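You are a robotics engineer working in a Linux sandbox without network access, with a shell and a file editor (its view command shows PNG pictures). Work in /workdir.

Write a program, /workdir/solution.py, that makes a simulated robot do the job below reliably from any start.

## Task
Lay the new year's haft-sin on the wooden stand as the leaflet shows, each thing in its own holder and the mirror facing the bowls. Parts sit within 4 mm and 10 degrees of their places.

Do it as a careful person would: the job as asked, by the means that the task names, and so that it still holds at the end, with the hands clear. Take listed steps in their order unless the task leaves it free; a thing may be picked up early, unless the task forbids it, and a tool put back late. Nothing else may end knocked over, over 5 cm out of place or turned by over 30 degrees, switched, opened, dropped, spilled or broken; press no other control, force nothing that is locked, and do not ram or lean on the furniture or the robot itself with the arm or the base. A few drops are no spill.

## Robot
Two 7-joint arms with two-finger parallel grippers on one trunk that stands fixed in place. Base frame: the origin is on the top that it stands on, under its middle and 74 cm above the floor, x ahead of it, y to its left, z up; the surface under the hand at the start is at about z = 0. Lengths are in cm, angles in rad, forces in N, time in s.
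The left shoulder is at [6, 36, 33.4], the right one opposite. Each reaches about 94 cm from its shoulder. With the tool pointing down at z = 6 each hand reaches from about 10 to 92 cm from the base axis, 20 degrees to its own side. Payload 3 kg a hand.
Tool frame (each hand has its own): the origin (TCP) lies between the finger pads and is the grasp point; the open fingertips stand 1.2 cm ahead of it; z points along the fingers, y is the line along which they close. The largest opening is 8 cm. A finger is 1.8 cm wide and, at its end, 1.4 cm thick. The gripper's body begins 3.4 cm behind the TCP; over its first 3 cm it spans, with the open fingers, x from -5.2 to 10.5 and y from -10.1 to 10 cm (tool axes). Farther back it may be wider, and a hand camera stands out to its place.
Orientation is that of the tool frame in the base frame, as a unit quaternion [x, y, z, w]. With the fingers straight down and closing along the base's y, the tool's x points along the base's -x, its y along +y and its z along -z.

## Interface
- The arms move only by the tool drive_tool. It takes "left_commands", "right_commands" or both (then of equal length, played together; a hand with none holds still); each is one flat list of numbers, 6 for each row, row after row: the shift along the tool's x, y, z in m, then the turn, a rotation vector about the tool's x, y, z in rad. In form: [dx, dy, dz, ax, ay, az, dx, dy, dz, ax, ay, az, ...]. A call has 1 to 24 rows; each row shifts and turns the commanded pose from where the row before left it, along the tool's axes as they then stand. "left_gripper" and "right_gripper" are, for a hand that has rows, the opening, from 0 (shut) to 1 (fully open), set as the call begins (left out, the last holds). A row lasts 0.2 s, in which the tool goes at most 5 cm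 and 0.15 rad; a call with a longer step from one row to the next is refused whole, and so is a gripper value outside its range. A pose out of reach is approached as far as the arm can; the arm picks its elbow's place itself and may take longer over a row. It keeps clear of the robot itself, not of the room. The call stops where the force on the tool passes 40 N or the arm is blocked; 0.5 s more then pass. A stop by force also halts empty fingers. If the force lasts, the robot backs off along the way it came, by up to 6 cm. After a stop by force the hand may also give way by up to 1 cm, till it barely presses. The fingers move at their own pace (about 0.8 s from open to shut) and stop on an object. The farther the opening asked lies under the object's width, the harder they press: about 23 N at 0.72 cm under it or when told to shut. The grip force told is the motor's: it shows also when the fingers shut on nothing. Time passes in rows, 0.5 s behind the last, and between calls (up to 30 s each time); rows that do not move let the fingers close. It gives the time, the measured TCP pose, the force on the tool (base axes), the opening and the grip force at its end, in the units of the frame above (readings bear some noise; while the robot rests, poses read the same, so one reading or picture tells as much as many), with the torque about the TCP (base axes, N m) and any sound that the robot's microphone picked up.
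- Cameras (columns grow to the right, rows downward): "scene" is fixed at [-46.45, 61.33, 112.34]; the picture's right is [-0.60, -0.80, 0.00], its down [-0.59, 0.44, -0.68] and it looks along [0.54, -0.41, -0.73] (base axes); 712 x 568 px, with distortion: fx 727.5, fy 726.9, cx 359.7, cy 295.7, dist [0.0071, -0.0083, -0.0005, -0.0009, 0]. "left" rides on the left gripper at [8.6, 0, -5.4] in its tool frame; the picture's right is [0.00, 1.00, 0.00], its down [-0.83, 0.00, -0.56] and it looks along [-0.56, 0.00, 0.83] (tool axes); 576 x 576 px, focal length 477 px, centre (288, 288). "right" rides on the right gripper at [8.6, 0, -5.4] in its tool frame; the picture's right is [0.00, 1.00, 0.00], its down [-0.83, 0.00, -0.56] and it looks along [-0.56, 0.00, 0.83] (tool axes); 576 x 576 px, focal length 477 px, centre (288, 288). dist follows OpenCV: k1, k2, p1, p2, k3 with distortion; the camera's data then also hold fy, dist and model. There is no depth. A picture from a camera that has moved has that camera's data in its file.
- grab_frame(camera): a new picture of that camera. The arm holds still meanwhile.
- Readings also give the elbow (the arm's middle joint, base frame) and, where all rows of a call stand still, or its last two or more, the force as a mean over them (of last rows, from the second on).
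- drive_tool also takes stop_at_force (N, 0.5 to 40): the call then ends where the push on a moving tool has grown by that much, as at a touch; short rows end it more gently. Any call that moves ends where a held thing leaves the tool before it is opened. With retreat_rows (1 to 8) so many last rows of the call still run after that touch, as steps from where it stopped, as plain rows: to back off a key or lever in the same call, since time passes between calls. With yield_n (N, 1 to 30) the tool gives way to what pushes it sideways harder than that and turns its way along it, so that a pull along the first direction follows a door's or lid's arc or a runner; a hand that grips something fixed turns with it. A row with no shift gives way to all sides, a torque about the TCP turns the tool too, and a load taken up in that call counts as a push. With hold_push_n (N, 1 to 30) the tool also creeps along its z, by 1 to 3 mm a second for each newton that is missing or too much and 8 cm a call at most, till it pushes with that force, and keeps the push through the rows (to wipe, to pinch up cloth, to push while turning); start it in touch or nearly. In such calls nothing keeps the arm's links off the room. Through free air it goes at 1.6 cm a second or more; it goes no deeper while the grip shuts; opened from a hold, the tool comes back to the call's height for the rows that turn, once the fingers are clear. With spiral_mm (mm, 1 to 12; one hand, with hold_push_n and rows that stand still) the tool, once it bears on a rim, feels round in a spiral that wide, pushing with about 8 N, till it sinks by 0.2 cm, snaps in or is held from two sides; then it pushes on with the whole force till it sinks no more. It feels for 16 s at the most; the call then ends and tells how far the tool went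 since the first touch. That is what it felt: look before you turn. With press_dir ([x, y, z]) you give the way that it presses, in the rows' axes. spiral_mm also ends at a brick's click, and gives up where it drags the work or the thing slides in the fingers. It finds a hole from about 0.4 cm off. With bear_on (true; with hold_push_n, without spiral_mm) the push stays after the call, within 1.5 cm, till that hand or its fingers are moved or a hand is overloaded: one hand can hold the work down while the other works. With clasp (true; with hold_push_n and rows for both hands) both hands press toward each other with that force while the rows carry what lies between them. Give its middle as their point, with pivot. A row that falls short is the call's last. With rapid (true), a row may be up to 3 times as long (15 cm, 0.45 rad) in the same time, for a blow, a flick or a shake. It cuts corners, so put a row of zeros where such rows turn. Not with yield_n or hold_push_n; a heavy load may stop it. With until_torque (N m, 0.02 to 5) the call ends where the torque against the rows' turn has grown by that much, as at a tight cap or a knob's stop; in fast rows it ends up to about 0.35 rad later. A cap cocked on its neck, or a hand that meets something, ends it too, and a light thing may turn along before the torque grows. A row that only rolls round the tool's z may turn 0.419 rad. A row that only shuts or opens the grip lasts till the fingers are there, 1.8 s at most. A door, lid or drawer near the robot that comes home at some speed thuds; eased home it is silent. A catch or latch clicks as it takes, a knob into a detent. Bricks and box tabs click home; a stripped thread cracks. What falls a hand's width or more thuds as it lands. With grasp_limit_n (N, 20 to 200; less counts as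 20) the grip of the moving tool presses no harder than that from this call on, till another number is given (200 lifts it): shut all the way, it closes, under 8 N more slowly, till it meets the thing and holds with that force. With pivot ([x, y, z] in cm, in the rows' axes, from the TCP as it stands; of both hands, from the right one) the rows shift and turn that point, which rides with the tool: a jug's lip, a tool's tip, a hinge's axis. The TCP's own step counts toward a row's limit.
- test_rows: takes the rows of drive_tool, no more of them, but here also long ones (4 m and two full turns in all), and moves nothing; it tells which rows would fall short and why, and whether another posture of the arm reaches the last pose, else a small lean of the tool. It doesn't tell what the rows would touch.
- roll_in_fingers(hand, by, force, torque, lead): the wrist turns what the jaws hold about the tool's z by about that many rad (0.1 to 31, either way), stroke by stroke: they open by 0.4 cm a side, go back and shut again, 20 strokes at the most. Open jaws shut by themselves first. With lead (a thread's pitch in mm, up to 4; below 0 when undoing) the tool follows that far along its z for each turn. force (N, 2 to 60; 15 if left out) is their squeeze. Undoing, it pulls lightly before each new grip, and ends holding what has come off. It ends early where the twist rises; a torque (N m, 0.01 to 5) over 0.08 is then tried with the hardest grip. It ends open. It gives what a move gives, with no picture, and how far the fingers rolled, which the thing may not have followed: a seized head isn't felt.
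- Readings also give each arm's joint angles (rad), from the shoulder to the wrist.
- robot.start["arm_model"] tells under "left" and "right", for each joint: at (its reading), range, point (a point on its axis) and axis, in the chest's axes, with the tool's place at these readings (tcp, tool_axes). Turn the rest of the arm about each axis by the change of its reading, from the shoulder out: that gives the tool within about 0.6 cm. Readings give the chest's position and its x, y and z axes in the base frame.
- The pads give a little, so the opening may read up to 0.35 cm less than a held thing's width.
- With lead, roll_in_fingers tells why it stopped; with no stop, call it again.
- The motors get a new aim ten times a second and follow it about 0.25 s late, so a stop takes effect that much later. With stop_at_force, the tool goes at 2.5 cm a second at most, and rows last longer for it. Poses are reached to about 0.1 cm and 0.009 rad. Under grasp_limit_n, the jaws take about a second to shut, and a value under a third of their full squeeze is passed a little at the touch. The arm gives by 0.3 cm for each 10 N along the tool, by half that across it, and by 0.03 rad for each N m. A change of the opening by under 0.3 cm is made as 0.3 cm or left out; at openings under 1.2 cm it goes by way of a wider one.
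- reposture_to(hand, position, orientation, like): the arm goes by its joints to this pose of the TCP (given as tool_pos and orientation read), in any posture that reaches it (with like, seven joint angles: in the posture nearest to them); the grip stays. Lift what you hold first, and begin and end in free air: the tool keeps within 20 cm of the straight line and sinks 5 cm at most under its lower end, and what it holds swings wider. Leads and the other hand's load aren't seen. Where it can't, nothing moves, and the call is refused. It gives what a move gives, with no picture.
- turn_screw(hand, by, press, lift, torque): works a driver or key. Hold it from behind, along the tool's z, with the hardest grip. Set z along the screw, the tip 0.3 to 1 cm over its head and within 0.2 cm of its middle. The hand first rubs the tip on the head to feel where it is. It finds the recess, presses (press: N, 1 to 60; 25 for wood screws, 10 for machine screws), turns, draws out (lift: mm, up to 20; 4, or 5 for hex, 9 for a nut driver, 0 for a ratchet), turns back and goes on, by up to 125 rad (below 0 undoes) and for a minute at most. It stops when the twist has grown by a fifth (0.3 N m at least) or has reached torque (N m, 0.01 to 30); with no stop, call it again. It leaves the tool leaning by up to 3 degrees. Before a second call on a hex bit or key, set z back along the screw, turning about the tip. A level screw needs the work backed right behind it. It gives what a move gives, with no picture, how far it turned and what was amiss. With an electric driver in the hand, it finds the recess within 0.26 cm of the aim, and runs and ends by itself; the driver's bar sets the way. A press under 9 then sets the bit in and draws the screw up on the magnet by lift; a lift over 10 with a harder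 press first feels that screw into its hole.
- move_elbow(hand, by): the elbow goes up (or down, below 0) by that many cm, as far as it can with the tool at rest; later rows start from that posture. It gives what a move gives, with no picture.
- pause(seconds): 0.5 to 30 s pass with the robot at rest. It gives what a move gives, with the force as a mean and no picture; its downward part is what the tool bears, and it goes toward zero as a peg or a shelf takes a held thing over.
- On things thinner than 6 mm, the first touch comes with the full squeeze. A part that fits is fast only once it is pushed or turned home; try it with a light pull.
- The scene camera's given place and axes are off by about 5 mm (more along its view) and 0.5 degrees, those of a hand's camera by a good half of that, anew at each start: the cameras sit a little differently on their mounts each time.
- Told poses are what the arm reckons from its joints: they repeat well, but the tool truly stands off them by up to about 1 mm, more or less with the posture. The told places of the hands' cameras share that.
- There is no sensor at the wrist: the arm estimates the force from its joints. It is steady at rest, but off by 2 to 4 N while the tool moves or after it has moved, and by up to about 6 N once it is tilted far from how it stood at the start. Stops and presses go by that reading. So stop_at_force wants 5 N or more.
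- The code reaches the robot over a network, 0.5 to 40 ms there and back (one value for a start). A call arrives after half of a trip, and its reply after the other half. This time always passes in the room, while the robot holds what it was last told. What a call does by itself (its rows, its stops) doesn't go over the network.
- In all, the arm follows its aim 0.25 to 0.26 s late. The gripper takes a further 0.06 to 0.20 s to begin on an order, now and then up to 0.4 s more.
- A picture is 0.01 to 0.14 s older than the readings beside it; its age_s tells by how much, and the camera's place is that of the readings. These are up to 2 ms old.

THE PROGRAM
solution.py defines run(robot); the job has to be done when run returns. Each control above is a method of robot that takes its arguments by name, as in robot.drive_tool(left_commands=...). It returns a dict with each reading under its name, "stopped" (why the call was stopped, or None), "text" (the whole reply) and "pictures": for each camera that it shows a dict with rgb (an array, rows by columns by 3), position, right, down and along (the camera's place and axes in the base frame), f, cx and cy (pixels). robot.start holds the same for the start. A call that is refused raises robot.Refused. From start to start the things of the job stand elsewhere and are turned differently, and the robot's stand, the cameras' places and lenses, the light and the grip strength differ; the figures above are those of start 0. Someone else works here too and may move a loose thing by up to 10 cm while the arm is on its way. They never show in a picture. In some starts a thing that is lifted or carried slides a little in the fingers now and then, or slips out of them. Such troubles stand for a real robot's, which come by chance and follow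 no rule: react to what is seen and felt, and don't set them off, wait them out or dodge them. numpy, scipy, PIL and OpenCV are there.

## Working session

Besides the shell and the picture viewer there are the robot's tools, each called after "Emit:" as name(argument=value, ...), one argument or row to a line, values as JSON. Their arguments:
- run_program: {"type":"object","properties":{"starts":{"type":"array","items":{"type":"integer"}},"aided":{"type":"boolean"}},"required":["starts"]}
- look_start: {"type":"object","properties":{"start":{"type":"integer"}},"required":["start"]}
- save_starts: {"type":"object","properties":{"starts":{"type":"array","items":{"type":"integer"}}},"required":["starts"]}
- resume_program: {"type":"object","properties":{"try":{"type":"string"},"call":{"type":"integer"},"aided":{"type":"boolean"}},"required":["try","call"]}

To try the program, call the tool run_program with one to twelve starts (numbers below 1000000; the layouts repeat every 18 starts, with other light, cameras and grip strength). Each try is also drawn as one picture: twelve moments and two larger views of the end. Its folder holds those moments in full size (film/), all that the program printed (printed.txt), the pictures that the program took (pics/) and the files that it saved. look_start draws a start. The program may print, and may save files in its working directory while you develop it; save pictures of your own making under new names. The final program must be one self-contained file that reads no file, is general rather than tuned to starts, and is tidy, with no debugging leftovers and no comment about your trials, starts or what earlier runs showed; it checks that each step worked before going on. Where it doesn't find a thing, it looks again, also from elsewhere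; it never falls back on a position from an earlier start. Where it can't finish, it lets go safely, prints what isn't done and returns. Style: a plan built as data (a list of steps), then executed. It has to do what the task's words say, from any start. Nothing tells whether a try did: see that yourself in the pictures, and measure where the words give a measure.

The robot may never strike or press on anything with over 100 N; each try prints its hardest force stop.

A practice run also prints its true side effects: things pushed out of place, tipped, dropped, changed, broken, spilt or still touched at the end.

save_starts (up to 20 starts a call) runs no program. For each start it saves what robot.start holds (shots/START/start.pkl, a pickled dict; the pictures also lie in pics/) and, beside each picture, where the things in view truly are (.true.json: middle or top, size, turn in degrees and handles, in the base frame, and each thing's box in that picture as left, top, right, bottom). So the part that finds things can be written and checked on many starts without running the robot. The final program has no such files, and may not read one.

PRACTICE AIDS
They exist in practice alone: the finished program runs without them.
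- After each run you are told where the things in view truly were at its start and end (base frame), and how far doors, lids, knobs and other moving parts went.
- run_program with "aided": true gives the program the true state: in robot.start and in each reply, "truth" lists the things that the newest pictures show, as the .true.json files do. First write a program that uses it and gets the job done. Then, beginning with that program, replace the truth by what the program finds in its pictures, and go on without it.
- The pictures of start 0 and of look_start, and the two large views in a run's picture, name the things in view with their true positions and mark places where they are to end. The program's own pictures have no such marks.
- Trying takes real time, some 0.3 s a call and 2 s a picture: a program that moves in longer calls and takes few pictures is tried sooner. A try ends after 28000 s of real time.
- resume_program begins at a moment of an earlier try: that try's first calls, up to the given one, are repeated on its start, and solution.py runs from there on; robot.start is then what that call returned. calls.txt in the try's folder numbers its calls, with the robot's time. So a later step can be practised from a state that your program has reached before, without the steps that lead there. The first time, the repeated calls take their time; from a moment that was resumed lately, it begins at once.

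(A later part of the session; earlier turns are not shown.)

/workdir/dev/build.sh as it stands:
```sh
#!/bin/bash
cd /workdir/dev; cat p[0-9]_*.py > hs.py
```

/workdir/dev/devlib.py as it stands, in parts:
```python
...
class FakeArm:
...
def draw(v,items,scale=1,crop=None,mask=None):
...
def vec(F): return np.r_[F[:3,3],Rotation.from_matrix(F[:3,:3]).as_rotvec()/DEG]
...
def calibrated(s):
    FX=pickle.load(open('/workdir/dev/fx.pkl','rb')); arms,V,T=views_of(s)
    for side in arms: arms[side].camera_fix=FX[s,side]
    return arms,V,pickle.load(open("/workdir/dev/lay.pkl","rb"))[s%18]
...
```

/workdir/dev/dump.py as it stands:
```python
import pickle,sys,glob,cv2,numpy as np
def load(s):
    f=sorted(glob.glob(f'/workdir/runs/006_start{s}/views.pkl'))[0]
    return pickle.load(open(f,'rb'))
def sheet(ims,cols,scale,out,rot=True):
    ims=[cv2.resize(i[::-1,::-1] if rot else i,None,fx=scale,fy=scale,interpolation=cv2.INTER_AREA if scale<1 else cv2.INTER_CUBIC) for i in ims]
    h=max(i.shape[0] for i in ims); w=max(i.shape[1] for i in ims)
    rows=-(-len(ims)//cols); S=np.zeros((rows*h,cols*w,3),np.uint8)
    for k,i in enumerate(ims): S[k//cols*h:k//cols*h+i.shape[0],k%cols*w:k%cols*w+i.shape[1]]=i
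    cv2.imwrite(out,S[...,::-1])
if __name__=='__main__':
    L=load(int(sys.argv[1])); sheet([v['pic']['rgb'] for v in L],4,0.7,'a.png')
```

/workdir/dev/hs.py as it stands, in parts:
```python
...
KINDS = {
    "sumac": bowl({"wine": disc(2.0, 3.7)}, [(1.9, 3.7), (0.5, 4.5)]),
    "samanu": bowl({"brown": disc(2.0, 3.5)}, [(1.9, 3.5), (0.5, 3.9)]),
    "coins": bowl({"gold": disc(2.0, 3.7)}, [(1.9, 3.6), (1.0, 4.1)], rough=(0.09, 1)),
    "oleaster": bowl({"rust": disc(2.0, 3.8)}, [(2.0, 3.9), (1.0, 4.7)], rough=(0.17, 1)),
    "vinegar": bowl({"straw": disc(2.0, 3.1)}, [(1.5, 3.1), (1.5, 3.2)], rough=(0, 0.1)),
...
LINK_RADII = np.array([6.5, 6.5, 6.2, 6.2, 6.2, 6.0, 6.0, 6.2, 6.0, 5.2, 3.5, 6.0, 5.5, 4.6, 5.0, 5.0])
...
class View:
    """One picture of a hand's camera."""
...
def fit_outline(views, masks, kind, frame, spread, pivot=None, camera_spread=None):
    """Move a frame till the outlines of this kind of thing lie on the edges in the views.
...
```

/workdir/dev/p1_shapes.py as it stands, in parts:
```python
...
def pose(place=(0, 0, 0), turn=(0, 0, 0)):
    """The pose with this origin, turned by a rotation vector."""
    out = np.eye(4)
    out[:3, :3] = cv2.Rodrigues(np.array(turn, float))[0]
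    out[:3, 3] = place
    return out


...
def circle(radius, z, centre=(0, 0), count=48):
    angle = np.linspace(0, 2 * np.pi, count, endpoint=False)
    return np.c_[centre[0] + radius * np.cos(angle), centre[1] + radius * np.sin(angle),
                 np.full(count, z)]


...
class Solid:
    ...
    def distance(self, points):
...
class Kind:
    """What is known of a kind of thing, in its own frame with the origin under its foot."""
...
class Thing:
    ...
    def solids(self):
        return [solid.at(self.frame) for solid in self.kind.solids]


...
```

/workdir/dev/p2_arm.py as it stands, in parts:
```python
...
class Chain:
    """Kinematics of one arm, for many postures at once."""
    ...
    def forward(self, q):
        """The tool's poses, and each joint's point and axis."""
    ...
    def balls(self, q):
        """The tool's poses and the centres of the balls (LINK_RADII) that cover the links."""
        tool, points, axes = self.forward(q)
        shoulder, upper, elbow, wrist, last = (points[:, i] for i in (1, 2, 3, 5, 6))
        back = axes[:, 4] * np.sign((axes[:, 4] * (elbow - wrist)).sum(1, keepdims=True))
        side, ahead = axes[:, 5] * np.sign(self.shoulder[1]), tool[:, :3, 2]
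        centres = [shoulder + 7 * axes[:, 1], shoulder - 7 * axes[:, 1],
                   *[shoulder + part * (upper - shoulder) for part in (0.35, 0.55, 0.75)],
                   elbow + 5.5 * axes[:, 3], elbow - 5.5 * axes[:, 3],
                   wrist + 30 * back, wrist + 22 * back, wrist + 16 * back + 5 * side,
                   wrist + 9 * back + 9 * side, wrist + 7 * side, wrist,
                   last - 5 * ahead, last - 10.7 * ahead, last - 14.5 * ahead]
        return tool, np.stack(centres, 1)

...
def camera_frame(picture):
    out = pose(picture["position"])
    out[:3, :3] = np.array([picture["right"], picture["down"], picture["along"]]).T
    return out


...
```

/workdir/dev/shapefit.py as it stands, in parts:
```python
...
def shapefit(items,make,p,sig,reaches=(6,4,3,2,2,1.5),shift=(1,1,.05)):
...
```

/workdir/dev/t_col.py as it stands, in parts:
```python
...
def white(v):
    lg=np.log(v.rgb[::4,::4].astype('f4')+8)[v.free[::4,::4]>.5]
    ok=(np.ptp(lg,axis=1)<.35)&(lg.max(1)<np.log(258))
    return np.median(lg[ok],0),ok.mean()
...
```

Emit:
resume_program(
  try="007_start4",
  call=188,
  aided=true,
)

```text
start 4: the program ran to its end; ended at 230 s after 2 calls; force stops 0; side effects: hs mirror is still touched; picture: runs/008_start4/film.png
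truly, at the start (base frame, cm): sumac bowl middle [29.5, -18.7, 2.3], turned -83.0 degrees; samanu bowl middle [26.2, 43.5, 2.0], turned 97.0 degrees; coin bowl middle [8.7, -18.2, 2.0], turned 58.0 degrees; oleaster bowl middle [12.8, 13.2, 2.4], turned -57.0 degrees; vinegar bowl middle [42.3, -36.9, 1.8], turned 118.0 degrees; garlic bowl middle [30.6, -31.2, 2.9], turned -15.0 degrees; wheatgrass bowl middle [58.2, 27.9, 4.4], turned 138.0 degrees; small apple middle [41.0, 62.2, 2.6], turned -171.0 degrees; brass mirror middle [43.5, 43.4, 9.1], turned -84.0 degrees; red taper candle middle [39.8, 49.6, 6.3], turned -84.0 degrees; blue wooden egg middle [54.1, 2.1, 2.7], turned -15.0 degrees; red taper candle middle [41.1, 36.7, 6.3], turned -84.0 degrees; yellow wooden egg middle [17.4, -11.5, 2.7], turned -145.0 degrees; candle holder middle [41.7, 43.3, 1.4], turned -84.0 degrees; wooden stand middle [33.2, 10.0, 2.1], turned -90.0 degrees; egg rest middle [43.0, -21.5, 1.0], turned -90.0 degrees
truly, at the end (base frame, cm): sumac bowl middle [29.5, -18.7, 2.3], turned -83.0 degrees; samanu bowl middle [26.2, 43.5, 2.0], turned 97.0 degrees; coin bowl middle [8.7, -18.2, 2.0], turned 58.0 degrees; oleaster bowl middle [12.8, 13.2, 2.4], turned -57.0 degrees; vinegar bowl middle [42.3, -36.9, 1.8], turned 118.0 degrees; garlic bowl middle [30.6, -31.2, 2.9], turned -15.0 degrees; wheatgrass bowl middle [58.2, 27.9, 4.4], turned 138.0 degrees; small apple middle [41.0, 62.2, 2.6], turned -171.0 degrees; brass mirror middle [41.1, 10.0, 10.1], turned -91.0 degrees; red taper candle middle [40.8, -1.5, 7.3], turned -142.0 degrees; red taper candle middle [40.8, 21.5, 7.3], turned -108.0 degrees; yellow wooden egg middle [17.4, -11.5, 2.7], turned -145.0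 degrees; candle holder middle [41.7, 42.9, 1.4], turned -84.0 degrees; wooden stand middle [33.2, 10.0, 2.1], turned -90.0 degrees
[0.485, 0.613, 0.047, 1.979, -0.995, 1.288, -0.531] [57.41, 22.37, 8.63] [27.79, 24.0, 54.51]
```

```bash
cd /workdir; ls runs/008_start4; python3 -c "
import pickle,numpy as np
np.set_printoptions(precision=2,suppress=True)
s=pickle.load(open('shots/0/start.pkl','rb'))
for side in ('left','right'):
    m=s['arm_model'][side]
    for k in m: print(side,k,m[k])
"
```

```text
calls.txt
film
film.png
pics
printed.txt
solution.py
st.pkl
left at [-0.05166, -0.27768, 0.01745, 2.45969, 0.00663, 0.95888, -0.037]
left range [[-2.86234, 2.86234], [-1.72788, 1.72788], [-2.86234, 2.86234], [0.10472, 3.03687], [-2.86234, 2.86234], [-0.57596, 3.12414], [-3.64774, 2.07694]]
left point [[6.0, 36.0, 0.0], [6.0, 36.0, 0.0], [-2.65, 35.55, 30.39], [5.28, 35.82, 32.65], [41.44, 37.15, 17.37], [41.44, 37.15, 17.37], [50.24, 37.49, 6.67]]
left axis [[0.0, 0.0, -1.0], [-0.0517, 0.9987, 0.0], [0.2737, 0.0142, -0.9617], [-0.0348, 0.9994, 0.0048], [-0.8183, -0.0313, 0.574], [-0.0386, 0.9993, -0.0006], [-0.0006, 0.0005, 1.0]]
left slides [False, False, False, False, False, False, False]
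left tcp [50.24, 37.48, -3.33]
left tool_axes [[-1.0, -0.0016, -0.0006], [-0.0016, 1.0, -0.0005], [0.0006, -0.0005, -1.0]]
right at [0.30945, 0.33824, 0.07138, 1.61338, -0.02513, 1.19119, 0.38572]
right range [[-2.86234, 2.86234], [-1.72788, 1.72788], [-2.86234, 2.86234], [0.10472, 3.03687], [-2.86234, 2.86234], [-0.57596, 3.12414], [-3.64774, 2.07694]]
right point [[6.0, -36.0, 0.0], [6.0, -36.0, 0.0], [15.99, -32.81, 29.81], [23.2, -29.88, 27.08], [59.15, -15.49, 20.5], [59.15, -15.49, 20.5], [67.3, -12.18, 9.8]]
right axis [[0.0, 0.0, 1.0], [-0.3045, 0.9525, 0.0], [0.3161, 0.101, 0.9433], [-0.3678, 0.9296, 0.0237], [0.8603, 0.3498, -0.3709], [-0.3765, 0.9264, 0.0003], [-0.0005, 0.0001, -1.0]]
right slides [False, False, False, False, False, False, False]
right tcp [67.29, -12.18, -0.2]
right tool_axes [[-1.0, -0.0004, 0.0005], [-0.0004, 1.0, 0.0001], [-0.0005, 0.0001, -1.0]]
```

```bash
cd /workdir/dev; cat > t_links.py <<'E'
from devlib import *
def over(start,r,pic,scale=1.5):
    im=cv2.resize(pic['rgb'],None,fx=scale,fy=scale,interpolation=cv2.INTER_CUBIC); F=camera_frame(pic)
    for side in ('left','right'):
        ch=Chain(start,side); q=np.array(r[side+'_joint angles']); tool,c=ch.balls(q[None])
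        for k,(p,R) in enumerate(zip(c[0],LINK_RADII)):
            l=(p-F[:3,3])@F[:3,:3]; u=(l[:2]/l[2]*pic['f']+(pic['cx'],pic['cy']))*scale
            cv2.circle(im,(int(u[0]),int(u[1])),int(R/l[2]*pic['f']*scale),(255,0,0) if k in(9,10,11) else (0,160,255),1)
    return im
if __name__=='__main__':
    d=pickle.load(open('/workdir/runs/008_start4/st.pkl','rb')); s=pickle.load(open('/workdir/shots/4/start.pkl','rb'))
    ims=[over(s,d['r'],d['scene'],1.1),over(s,s,s['pictures']['scene'],1.1)]
    sheet(ims,2,1,'a.png',rot=False)
    ch=Chain(s,'left'); q=np.array(d['r']['left_joint angles']); tool,c=ch.balls(q[None])
    m=Thing('mirror',pose((41.17,10.0,1.8)))
    for k,(p,R) in enumerate(zip(c[0],LINK_RADII)): print(k,p,R,min(x.distance(p) for x in m.solids())-R)
    print(ch.forward(q[None])[1:],)
E
python3 t_links.py
```

```text
0 [ 9.27 42.21 33.39] 6.5 39.03304946722377
1 [ 2.75 29.83 33.39] 6.5 38.01473470903039
2 [11.64 33.05 42.44] 6.2 37.039230627007164
3 [14.86 31.36 47.61] 6.2 37.38169375252257
4 [18.08 29.67 52.78] 6.2 38.62211591906183
5 [30.63 28.82 54.35] 6.0 34.96561919120096
6 [25.13 19.29 54.65] 6.0 34.14648837952775
7 [37.73 18.28 51.65] 6.2 27.77257201136668
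8 [41.26 16.03 44.83] 6.0 20.73698717213005
9 [48.4  14.96 41.84] 5.2 19.390317638259255
10 [55.07 13.49 37.57] 3.5 19.99409495192309
11 [57.25 10.71 29.05] 6.0 12.956722105063239
12 [50.97  9.84 26.09] 5.5 6.642509863282074
13 [55.45  9.89 16.61] 4.6 9.278383325958316
14 [54.67  5.12 19.65] 5.0 8.473825417149664
15 [54.16  1.95 21.67] 5.0 9.198403850350923
(array([[[ 6.01, 36.02, 33.39],
        [ 6.01, 36.02, 33.39],
        [22.1 , 27.55, 59.24],
        [27.88, 24.05, 54.5 ],
        [50.97,  9.84, 26.09],
        [50.97,  9.84, 26.09],
        [56.13, 14.06, 13.95]]]), array([[[ 0.  ,  0.  , -1.  ],
        [ 0.47,  0.88,  0.  ],
        [-0.51,  0.27, -0.82],
        [ 0.5 ,  0.87, -0.03],
        [-0.44,  0.28,  0.85],
        [ 0.9 ,  0.12,  0.42],
        [-0.14, -0.84,  0.53]]]))
```

View /workdir/dev/a.png

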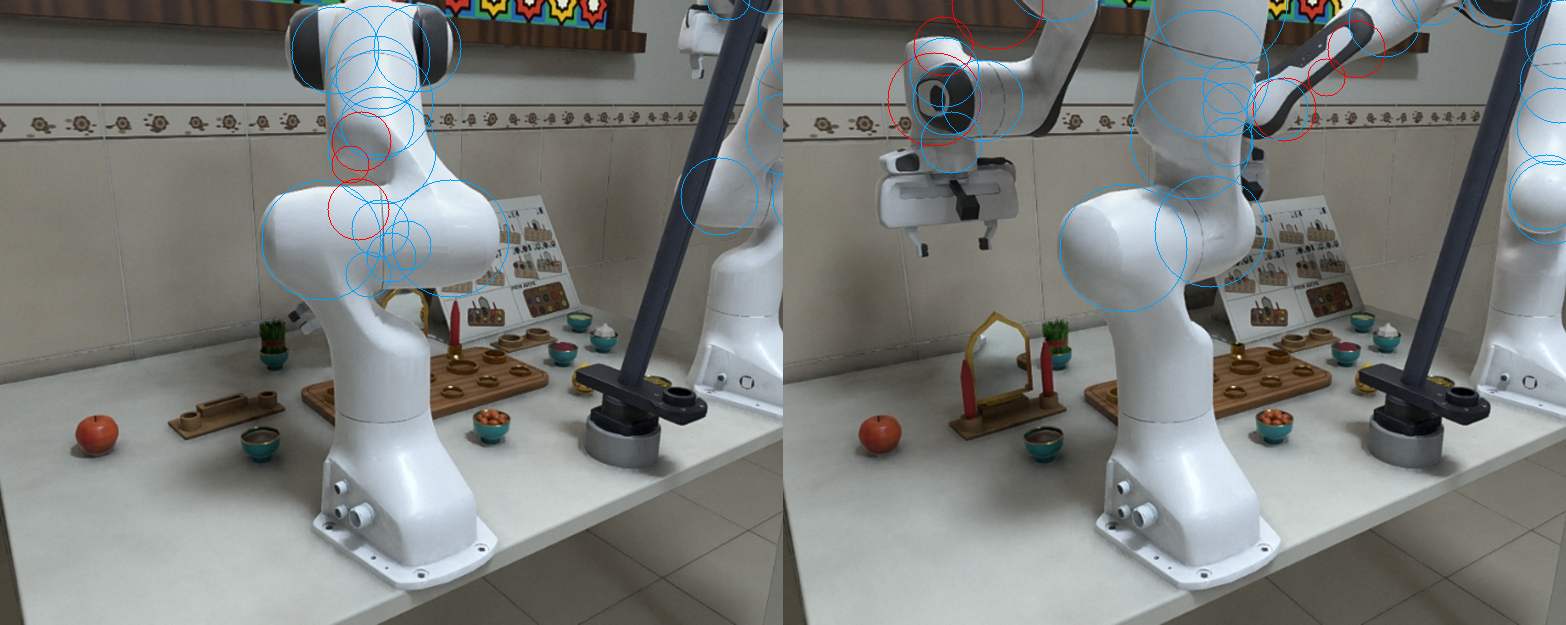

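```bash
cd /workdir/dev; sed -i 's/side, ahead = axes\[:, 5\] \* np.sign(self.shoulder\[1\])/side, ahead = -axes[:, 5] * np.sign(self.shoulder[1])/' p2_arm.py; ./build.sh
python3 - <<'E'
from t_links import *
ims=[]
for n in (0,1,2,3,5,6):
    s=pickle.load(open(f'/workdir/shots/{n}/start.pkl','rb')); ims.append(over(s,s,s['pictures']['scene'],1.0)[:330])
sheet(ims,2,1,'a.png',rot=False)
E
```

```text
(no output)
```

View /workdir/dev/a.png

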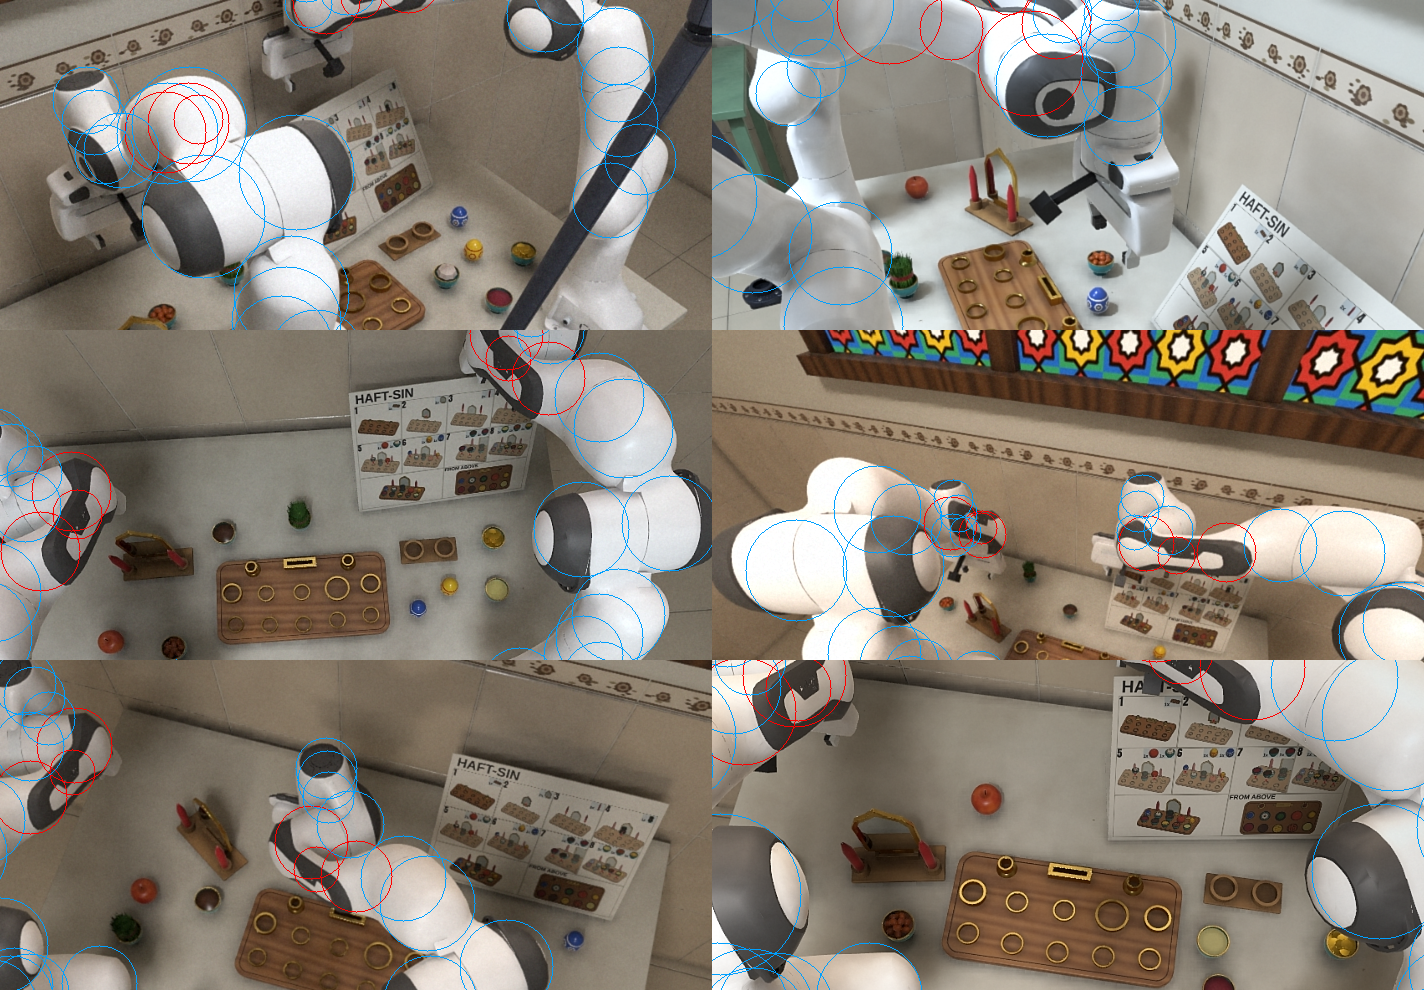

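```bash
cd /workdir/dev; cat >> devlib.py <<'E'
def run_views(run):
    L=pickle.load(open(glob.glob(f'/workdir/runs/{run}*/views.pkl')[0],'rb')); V=[]; white={}
    for v in L:
        a=FakeArm(v['side'],np.eye(4),v['pic']); a.camera_mount=v['mount']; a.camera_fix=v['fix']; a.gap=v['gap']; a.white=white.get(v['side'],a.white)
        w=View(a,v['pic']); white[v['side']]=a.white; w.d=v; w.truth=v['truth']; w.things=[Thing(n,f,1,h) for n,f,h in v['things']]; V.append(w)
    return V
def show_fits(V,idx,cols=3,scale=1,out='a.png'):
    sheet([draw(V[i],[(f[3],KINDS[f[1]].outlines) for f in V[i].d['fits']],scale) for i in idx],cols,1,out)
E
python3 - <<'E'
from devlib import *
for n in range(18):
    s=pickle.load(open(f'/workdir/shots/{n}/start.pkl','rb')); print(n,np.array(s['pictures']['scene']['position']),end=' | ')
V=run_views('007'); show_fits(V,[17,18,24,26,27,31])
E
grep "  v" ../runs/007_start4/trace.txt | cut -c1-200
```

```text
0 [-46.45  61.33 112.34] | 1 [ 10.02 -95.65  76.51] | 2 [  2.    -1.56 121.95] | 3 [-8.99  2.51 90.02] | 4 [-56.63  74.46  46.49] | 5 [ -9.88 -20.62 157.39] | 6 [ -5.26   2.65 112.13] | 7 [ 8.19 93.97 40.41] | 8 [ -9.57 -39.94 152.55] | 9 [-10.22   2.21  88.75] | 10 [  8.89 -90.7   76.95] | 11 [  1.86   6.03 108.95] | 12 [-11.75  -2.62 113.28] | 13 [ 16.58 -75.19  69.95] | 14 [-13.51  14.44 109.69] | 15 [-45.82 -83.57 111.85] | 16 [ 19.   -82.98  72.01] | 17 [-17.15 -40.8  145.67] |    v17 pick mirror q0.88 change [-0.03 -0.02 -0.    0.   -0.37  0.49] tilt 0.9 err [-0.05  0.22 -0.  ] truetilt 0
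   v18 sight_in_hand mirror q0.66 change [-0.05  0.07  0.04  0.46  0.36  1.76] tilt 0.7 err [0.13 0.02 0.03] truetilt 1
   v18 sight_in_hand stand q0.83 change [-0.11  0.11 -0.    0.    0.    0.01] tilt 0.0 
   v19 sight_in_hand mirror q1.00 change [-0.1   0.09  0.05 -0.51  0.23 -0.11] tilt 0.9 err [ 0.04 -0.13  0.13] truetilt 1
   v19 sight_in_hand stand q0.82 change [-0.14  0.1  -0.    0.    0.   -0.01] tilt 0.0 
   v20 sight_in_hand mirror q1.00 change [-0.    0.02 -0.01 -0.01 -0.24 -0.27] tilt 0.7 err [ 0.05 -0.1   0.2 ] truetilt 1
   v20 sight_in_hand stand q0.87 change [-0.11  0.11 -0.01  0.    0.   -0.03] tilt 0.0 
   v21 sight_in_hand mirror q1.00 change [-0.02  0.02 -0.03  0.06  0.02 -0.26] tilt 1.1 err [ 0.04 -0.08  0.11] truetilt 1
   v21 sight_in_hand stand q0.87 change [-0.11  0.12 -0.    0.    0.   -0.02] tilt 0.0 
   v22 sight_in_hand mirror q1.00 change [-0.01  0.02 -0.08  0.03 -0.01 -0.31] tilt 0.7 err [-0.02 -0.1   0.03] truetilt 1
   v22 sight_in_hand stand q0.79 change [-0.13  0.11  0.01  0.    0.   -0.01] tilt 0.0 
   v23 sight_in_hand mirror q1.00 change [ 0.05  0.01 -0.05 -0.05  0.01 -0.09] tilt 1.0 err [-0.01 -0.04 -0.09] truetilt 1
   v23 sight_in_hand stand q0.83 change [-0.13  0.11 -0.01  0.    0.   -0.04] tilt 0.0 
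   v24 sits mirror q0.78 change [-0.08  0.11  0.01  0.31 -0.46  0.  ] tilt 0.4 err [-0.07  0.07 -0.04] truetilt 0
   v26 pick candle q0.89 change [-0.06 -0.15  0.    0.    0.    0.  ] tilt 0.0 err [-0.18 -0.15  0.  ] truetilt 0
   v27 sight_in_hand candle q0.47 change [-0.01  0.06 -0.01  1.13  0.98 -0.  ] tilt 1.6 err [-0.07 -0.   -0.03] truetilt 1
   v27 sight_in_hand stand q0.56 change [-0.25 -0.   -0.07  0.    0.    0.11] tilt 0.0 
   v28 sight_in_hand candle q0.44 change [-0.02  0.04 -0.05  0.72  0.15 -0.  ] tilt 1.3 err [-0.   -0.02 -0.01] truetilt 1
   v28 sight_in_hand stand q0.56 change [-0.24 -0.01 -0.08  0.    0.    0.11] tilt 0.0 
   v29 sight_in_hand candle q0.63 change [-0.01  0.05 -0.02 -0.51  0.11  0.  ] tilt 1.1 err [-0.07 -0.11  0.  ] truetilt 2
   v29 sight_in_hand stand q0.53 change [-0.23 -0.02 -0.07  0.    0.    0.11] tilt 0.0 
   v30 sight_in_hand candle q1.00 change [ 0.06  0.13  0.04 -1.44 -0.1   0.  ] tilt 1.7 err [-0.15 -0.05  0.01] truetilt 2
   v30 sight_in_hand stand q0.54 change [-0.24 -0.02 -0.05  0.    0.    0.12] tilt 0.0 
   v31 sits candle q1.00 change [-0.08  0.18  0.01  1.03  0.64  0.  ] tilt 1.1 err [-0.16 -0.02 -0.01] truetilt 0
   v33 pick candle q0.93 change [ 0.09 -0.19  0.    0.    0.    0.  ] tilt 0.0 err [ 0.09 -0.18  0.  ] truetilt 0
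   v34 sight_in_hand candle q0.46 change [-0.01  0.04  0.02  2.09  0.39 -0.  ] tilt 2.2 err [ 0.05 -0.11  0.1 ] truetilt 0
   v34 sight_in_hand stand q0.00 change [-0.29 -0.06 -0.04  0.    0.    0.06] tilt 0.0 
   v35 sits candle q0.95 change [-0.03  0.08 -0.1   0.4  -0.   -0.  ] tilt 0.5 err [-0.14 -0.09 -0.04] truetilt 0
```

View /workdir/dev/a.png

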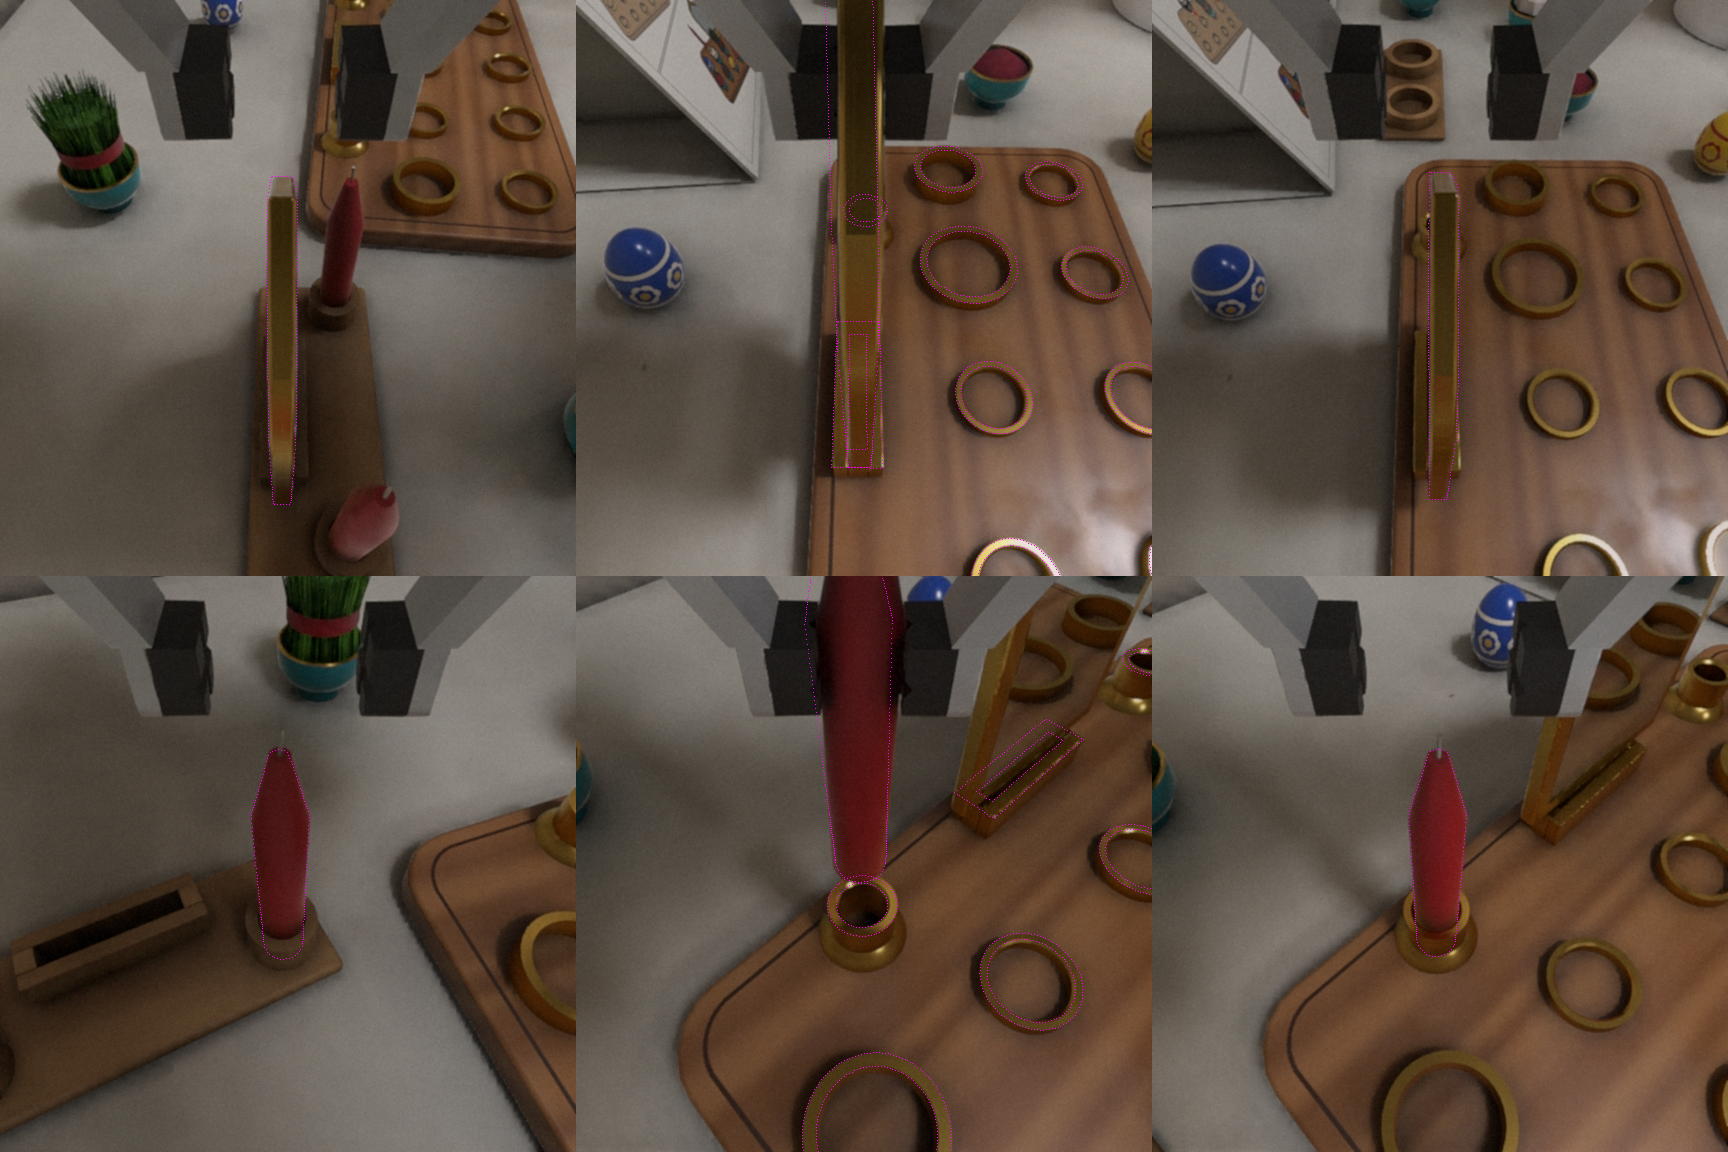

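```bash
cd /workdir/dev; python3 - <<'E'
from devlib import *
ims=[]
for s in (18,21,25):
    arms,V,T=calibrated(s)
    for v in (V[1],):
        im=v.rgb.astype('u1')[400:576]
        im=(255*(im/255.)**0.55).astype('u1')
        ims.append(im)
V=run_views('007')
for i in (17,27): ims.append((255*(V[i].rgb[400:576]/255.)**0.55).astype('u1'))
sheet(ims,1,2.2,'a.png')
E
cat shapefit.py | head -50
```

```text
from devlib import *
from scipy.optimize import least_squares
def shapefit(items,make,p,sig,reaches=(6,4,3,2,2,1.5),shift=(1,1,.05)):
    # items: (view,frame,mask); per item free shift
    p=np.array(p,float); p0=p.copy(); n=len(p); d=np.zeros((len(items),3))
    for reach in reaches:
        rows=[];rhs=[]
        for k,(v,F,mask) in enumerate(items):
            G=shifted(F,d[k]); S=make(p); Sd=[make(p+1e-3*np.eye(n)[j]) for j in range(n)]
            for si,shape in enumerate(S):
                uv=v.project(moved(G,shape)); o=cv2.convexHull(uv.astype('f4'),returnPoints=False)[:,0]; o2=np.roll(o,-1)
                e=uv[o2]-uv[o]; l=np.linalg.norm(e,axis=1); c=np.cumsum(l); t=np.arange(0,c[-1]-1e-3,3); s=np.searchsorted(c,t,'right'); w=((c[s]-t)/l[s])[:,None]
                N=e[s,::-1]*(1,-1)/l[s,None]; at=lambda sh,G:v.project(moved(G,sh[o][s]*w+sh[o2][s]*(1-w)))
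                u=at(shape,G); off=nearest_edges(v.edges(u,N,reach,mask),reach); ok=~np.isnan(off)
                J=np.zeros((len(u),n+3*len(items)))
                for j in range(n): J[:,j]=((at(Sd[j][si],G)-u)*N).sum(1)/1e-3
                for j in range(3): J[:,n+3*k+j]=((at(shape,shifted(G,1e-3*np.eye(3)[j]))-u)*N).sum(1)/1e-3
                rows.append(J[ok]); rhs.append(off[ok])
        J=np.vstack(rows); r=np.concatenate(rhs); x=np.zeros(J.shape[1]); pr=1/np.r_[sig*np.ones(n),np.tile(shift,len(items))]**2; cur=np.r_[p-p0,d.ravel()]
        for _ in range(6):
            w=.3/(1+((r-J@x)/(reach/4))**2); x=np.linalg.solve((J.T*w)@J+np.diag(pr),(J.T*w)@r-pr*cur)
        p=p+x[:n]; d=d+x[n:].reshape(-1,3)
    print('p',p,'medres %.2f'%np.median(abs(r-J@x)),'n',len(items),'shift rms',d.std(0))
    return p,[shifted(F,d[k]) for k,(v,F,m) in enumerate(items)]
def gather(names,starts=(18,20,21,22,23,24,25,27),maxd=46):
    out=[]
    for s in starts:
        arms,V,T=calibrated(s); things=[Thing(NAMES[t['name']],true_frame(t)) for t in T]
        for th in things:
            if th.name not in names: continue
            for v in V:
                m=v.mask_for(th,things)
                if np.linalg.norm(v.frame[:3,3]-th.place)<maxd and sample(v.mask(),v.project(moved(th.frame,th.kind.hull))).min()>.99 and (likeness(v,th) or 0)>.7: out.append((v,th.frame,m))
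    return out
```

View /workdir/dev/a.png

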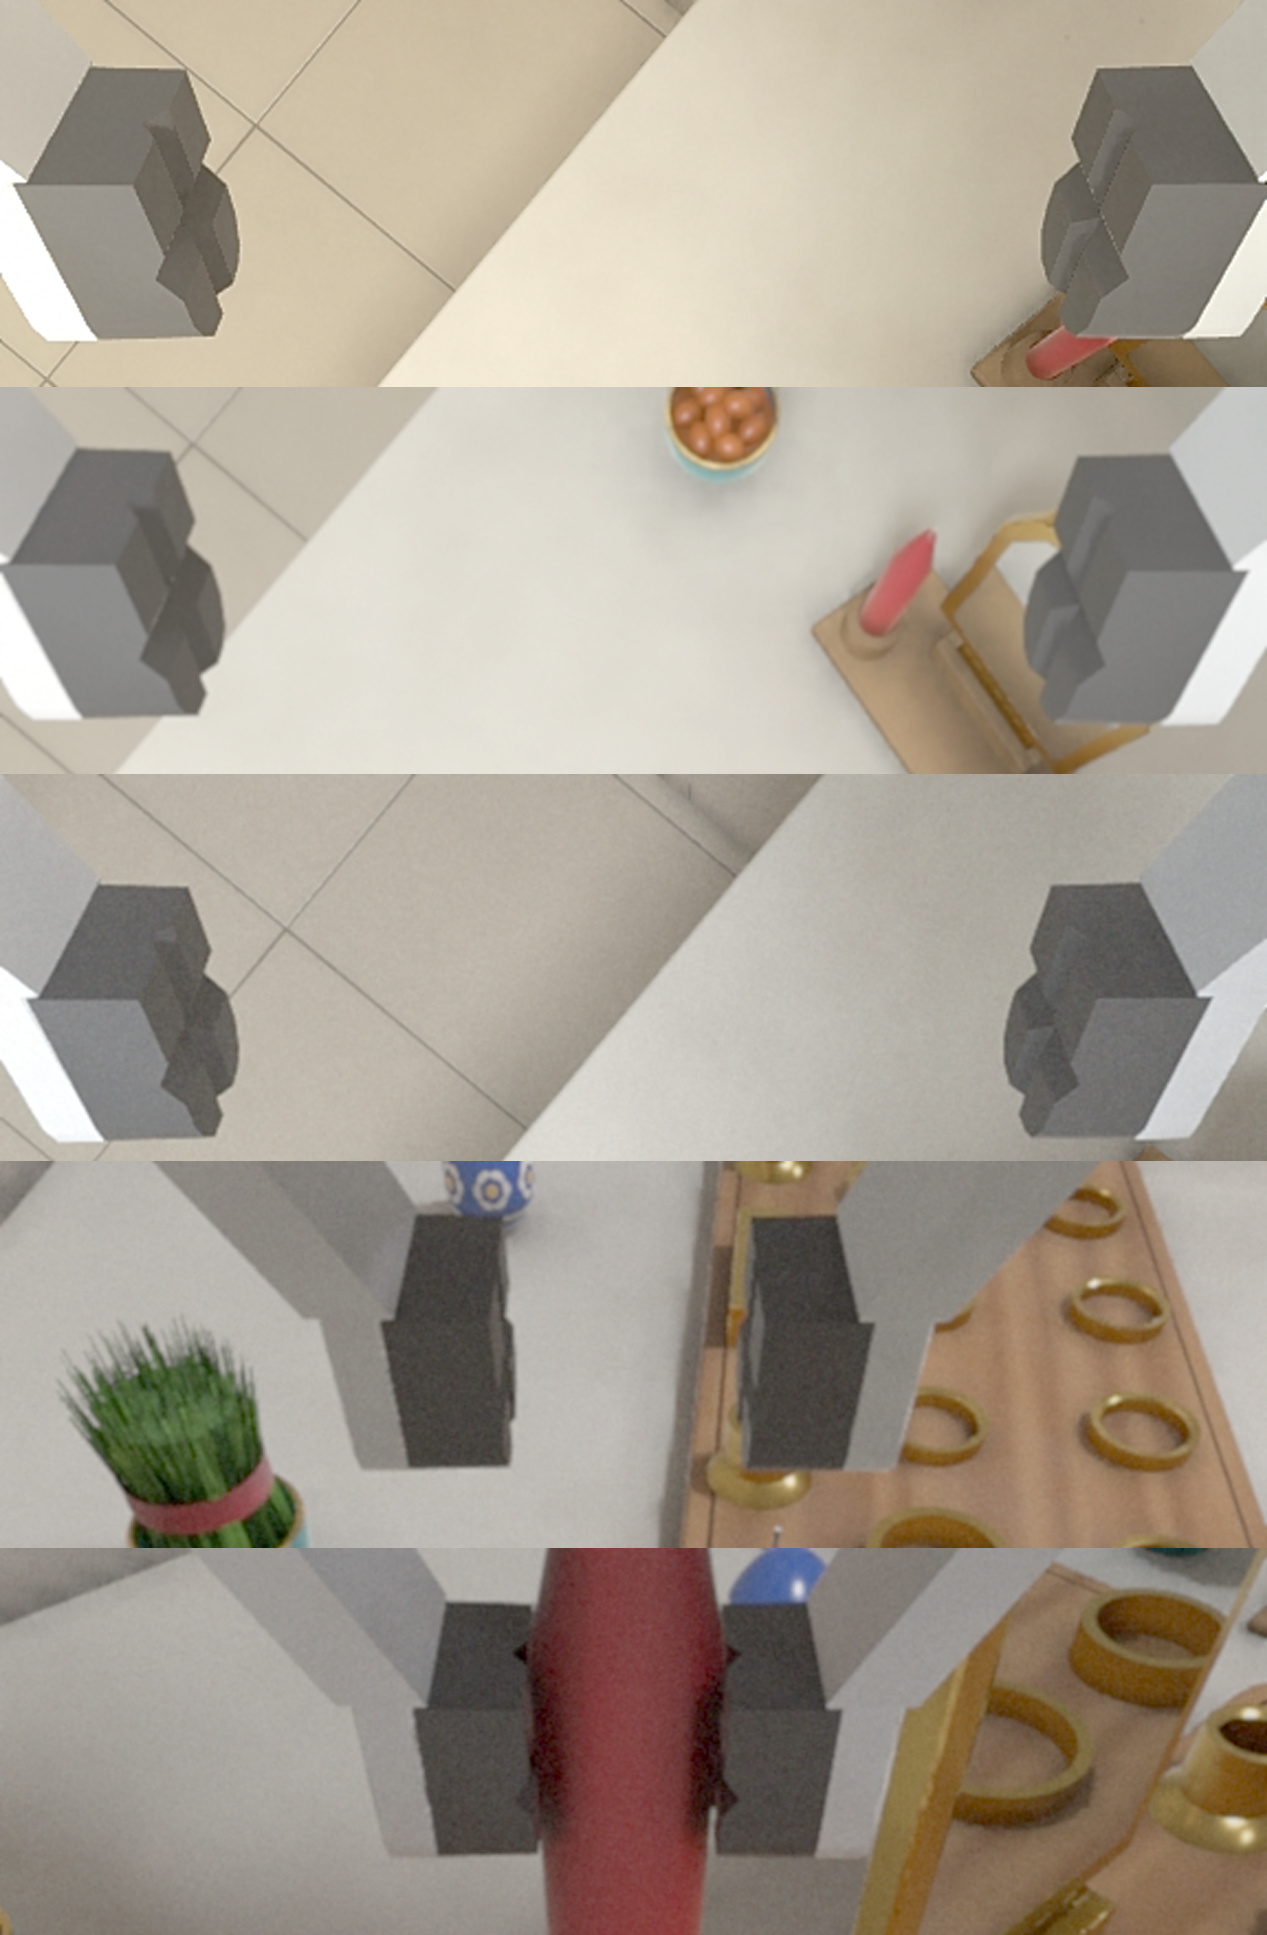

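```bash
cd /workdir/dev; sed -i 's/v.edges(u,N,reach,mask),reach/v.edges(u,N,reach,mask,vivid),reach/; s/shift=(1,1,.05)):/shift=(1,1,.05),vivid=2.2):/' shapefit.py
cat > t_pad.py <<'E'
from shapefit import *
def make(p,gap=8.0):
    x,zb,zt,yi,yb,yt=p
    one=np.array([(sx*x,gap/2+y,z) for sx in(1,-1) for y,z in((yi,zb),(yi,zt),(yb,zb),(yt,zt))])
    return [one,one*(1,-1,1)]
p=[.9,-.7,1.2,0.05,.85,.9]
items=[]
for s in range(18,30):
    arms,V,T=calibrated(s)
    for side in arms:
        v=[v for v in V if v.arm.side==side][-2]; items.append([v,v.tool,np.pad(np.ones((572,572),'f4'),2)])
for it in range(3):
    K=Kind(make(p),[],{},vivid=1.0); ds=[]
    for I in items:
        v=I[0]; f=fit_outline([v],[I[2]],K,v.tool,(.3,.3,.3,0,0,.005)); I[1]=f.frame; ds.append(np.r_[vec(np.linalg.inv(v.tool)@f.frame),f.agreed])
    ds=np.array(ds); print(np.median(ds,0),ds.std(0))
    p,Fs=shapefit([tuple(i) for i in items],make,p,.2,reaches=(6,4,3,2,2),shift=(.1,.1,.1),vivid=1.0)
print(ds)
sheet([draw(I[0],[(F,make(p))],2)[800:] for I,F in list(zip(items,Fs))[:4]],1,1,'a.png')
E
python3 t_pad.py; cat t_cal.py | head -30
```

```text
[ 0.12  0.02  0.05 -0.   -0.    0.02  0.38] [0.12 0.09 0.1  0.   0.   0.08 0.03]
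p [ 0.95 -0.68  1.06  0.02  0.86  0.85] medres 0.31 n 24 shift rms [0.01 0.02 0.03]
[ 0.12  0.03  0.05 -0.    0.    0.07  0.67] [0.11 0.07 0.04 0.   0.   0.21 0.07]
p [ 0.96 -0.68  1.07  0.02  0.86  0.85] medres 0.25 n 24 shift rms [0. 0. 0.]
[ 0.12  0.03  0.05 -0.    0.    0.08  0.67] [0.13 0.1  0.04 0.   0.   0.21 0.03]
p [ 0.96 -0.68  1.07  0.02  0.86  0.85] medres 0.25 n 24 shift rms [0. 0. 0.]
[[ 0.05  0.01 -0.01 -0.   -0.   -0.01  0.7 ]
 [ 0.45  0.05  0.09 -0.    0.   -0.21  0.63]
 [ 0.23 -0.16  0.02  0.   -0.   -0.19  0.67]
 [ 0.05  0.09  0.04  0.    0.    0.08  0.58]
 [ 0.08 -0.02 -0.   -0.   -0.   -0.09  0.69]
 [ 0.14  0.05  0.07  0.   -0.    0.07  0.66]
 [ 0.2   0.01  0.08  0.   -0.    0.16  0.67]
 [ 0.02  0.03  0.03 -0.    0.    0.12  0.67]
 [ 0.07  0.03  0.13  0.   -0.    0.23  0.67]
 [ 0.14  0.03  0.04  0.    0.    0.44  0.66]
 [ 0.06  0.02  0.05 -0.    0.    0.14  0.61]
 [ 0.04 -0.06  0.04 -0.   -0.   -0.2   0.67]
 [ 0.16  0.04  0.06  0.    0.   -0.27  0.67]
 [ 0.17 -0.06  0.03 -0.    0.   -0.33  0.69]
 [ 0.1   0.   -0.01  0.   -0.    0.    0.67]
 [ 0.14  0.06  0.05 -0.    0.    0.2   0.64]
 [ 0.1  -0.07  0.1  -0.   -0.    0.04  0.68]
 [ 0.1   0.09 -0.    0.    0.    0.24  0.63]
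 [ 0.2   0.04  0.1  -0.    0.    0.22  0.7 ]
 [ 0.09  0.12  0.01 -0.    0.    0.24  0.69]
 [ 0.46 -0.03  0.08  0.    0.    0.33  0.67]
 [ 0.16  0.03  0.1  -0.    0.   -0.34  0.66]
 [ 0.49 -0.36  0.01 -0.    0.    0.25  0.61]
 [ 0.06 -0.02  0.07  0.    0.   -0.14  0.67]]
from devlib import *
FX={}
for s in range(18,30):
    arms,V,T=views_of(s)
    st=[t for t in T if t['name']=='wooden stand']
    sy=st[0]['centre'][1] if st else -10
    if s==18: print([t for t in T if t['name'] in('wooden stand','candle holder','egg rest','leaflet')]); print(V[0].told)
    for side,a in arms.items():
        W=[v for v in V if v.arm is a and v.tag=='calib']; t0=time.time()
        f=fit_outline(W,[v.mask() for v in W],KINDS['stand'],pose((33.2,sy,0)),[1,1,0,0,0,.03],camera_spread=[.3,.3,.5]+[.01]*3)
        per=[fit_outline([v],[v.mask()],KINDS['stand'],f.frame,[.2,.2,.2,0,0,.005]).frame[:3,3]-f.frame[:3,3] for v in W]
        print(s,side,vec(f.frame)[[0,1,5]],'%.2f %.2f'%(f.agreed,f.seen),vec(a.camera_fix),'%.1fs'%(time.time()-t0),np.abs(per).max(0))
        FX[s,side]=a.camera_fix
pickle.dump(FX,open('fx.pkl','wb'))
```

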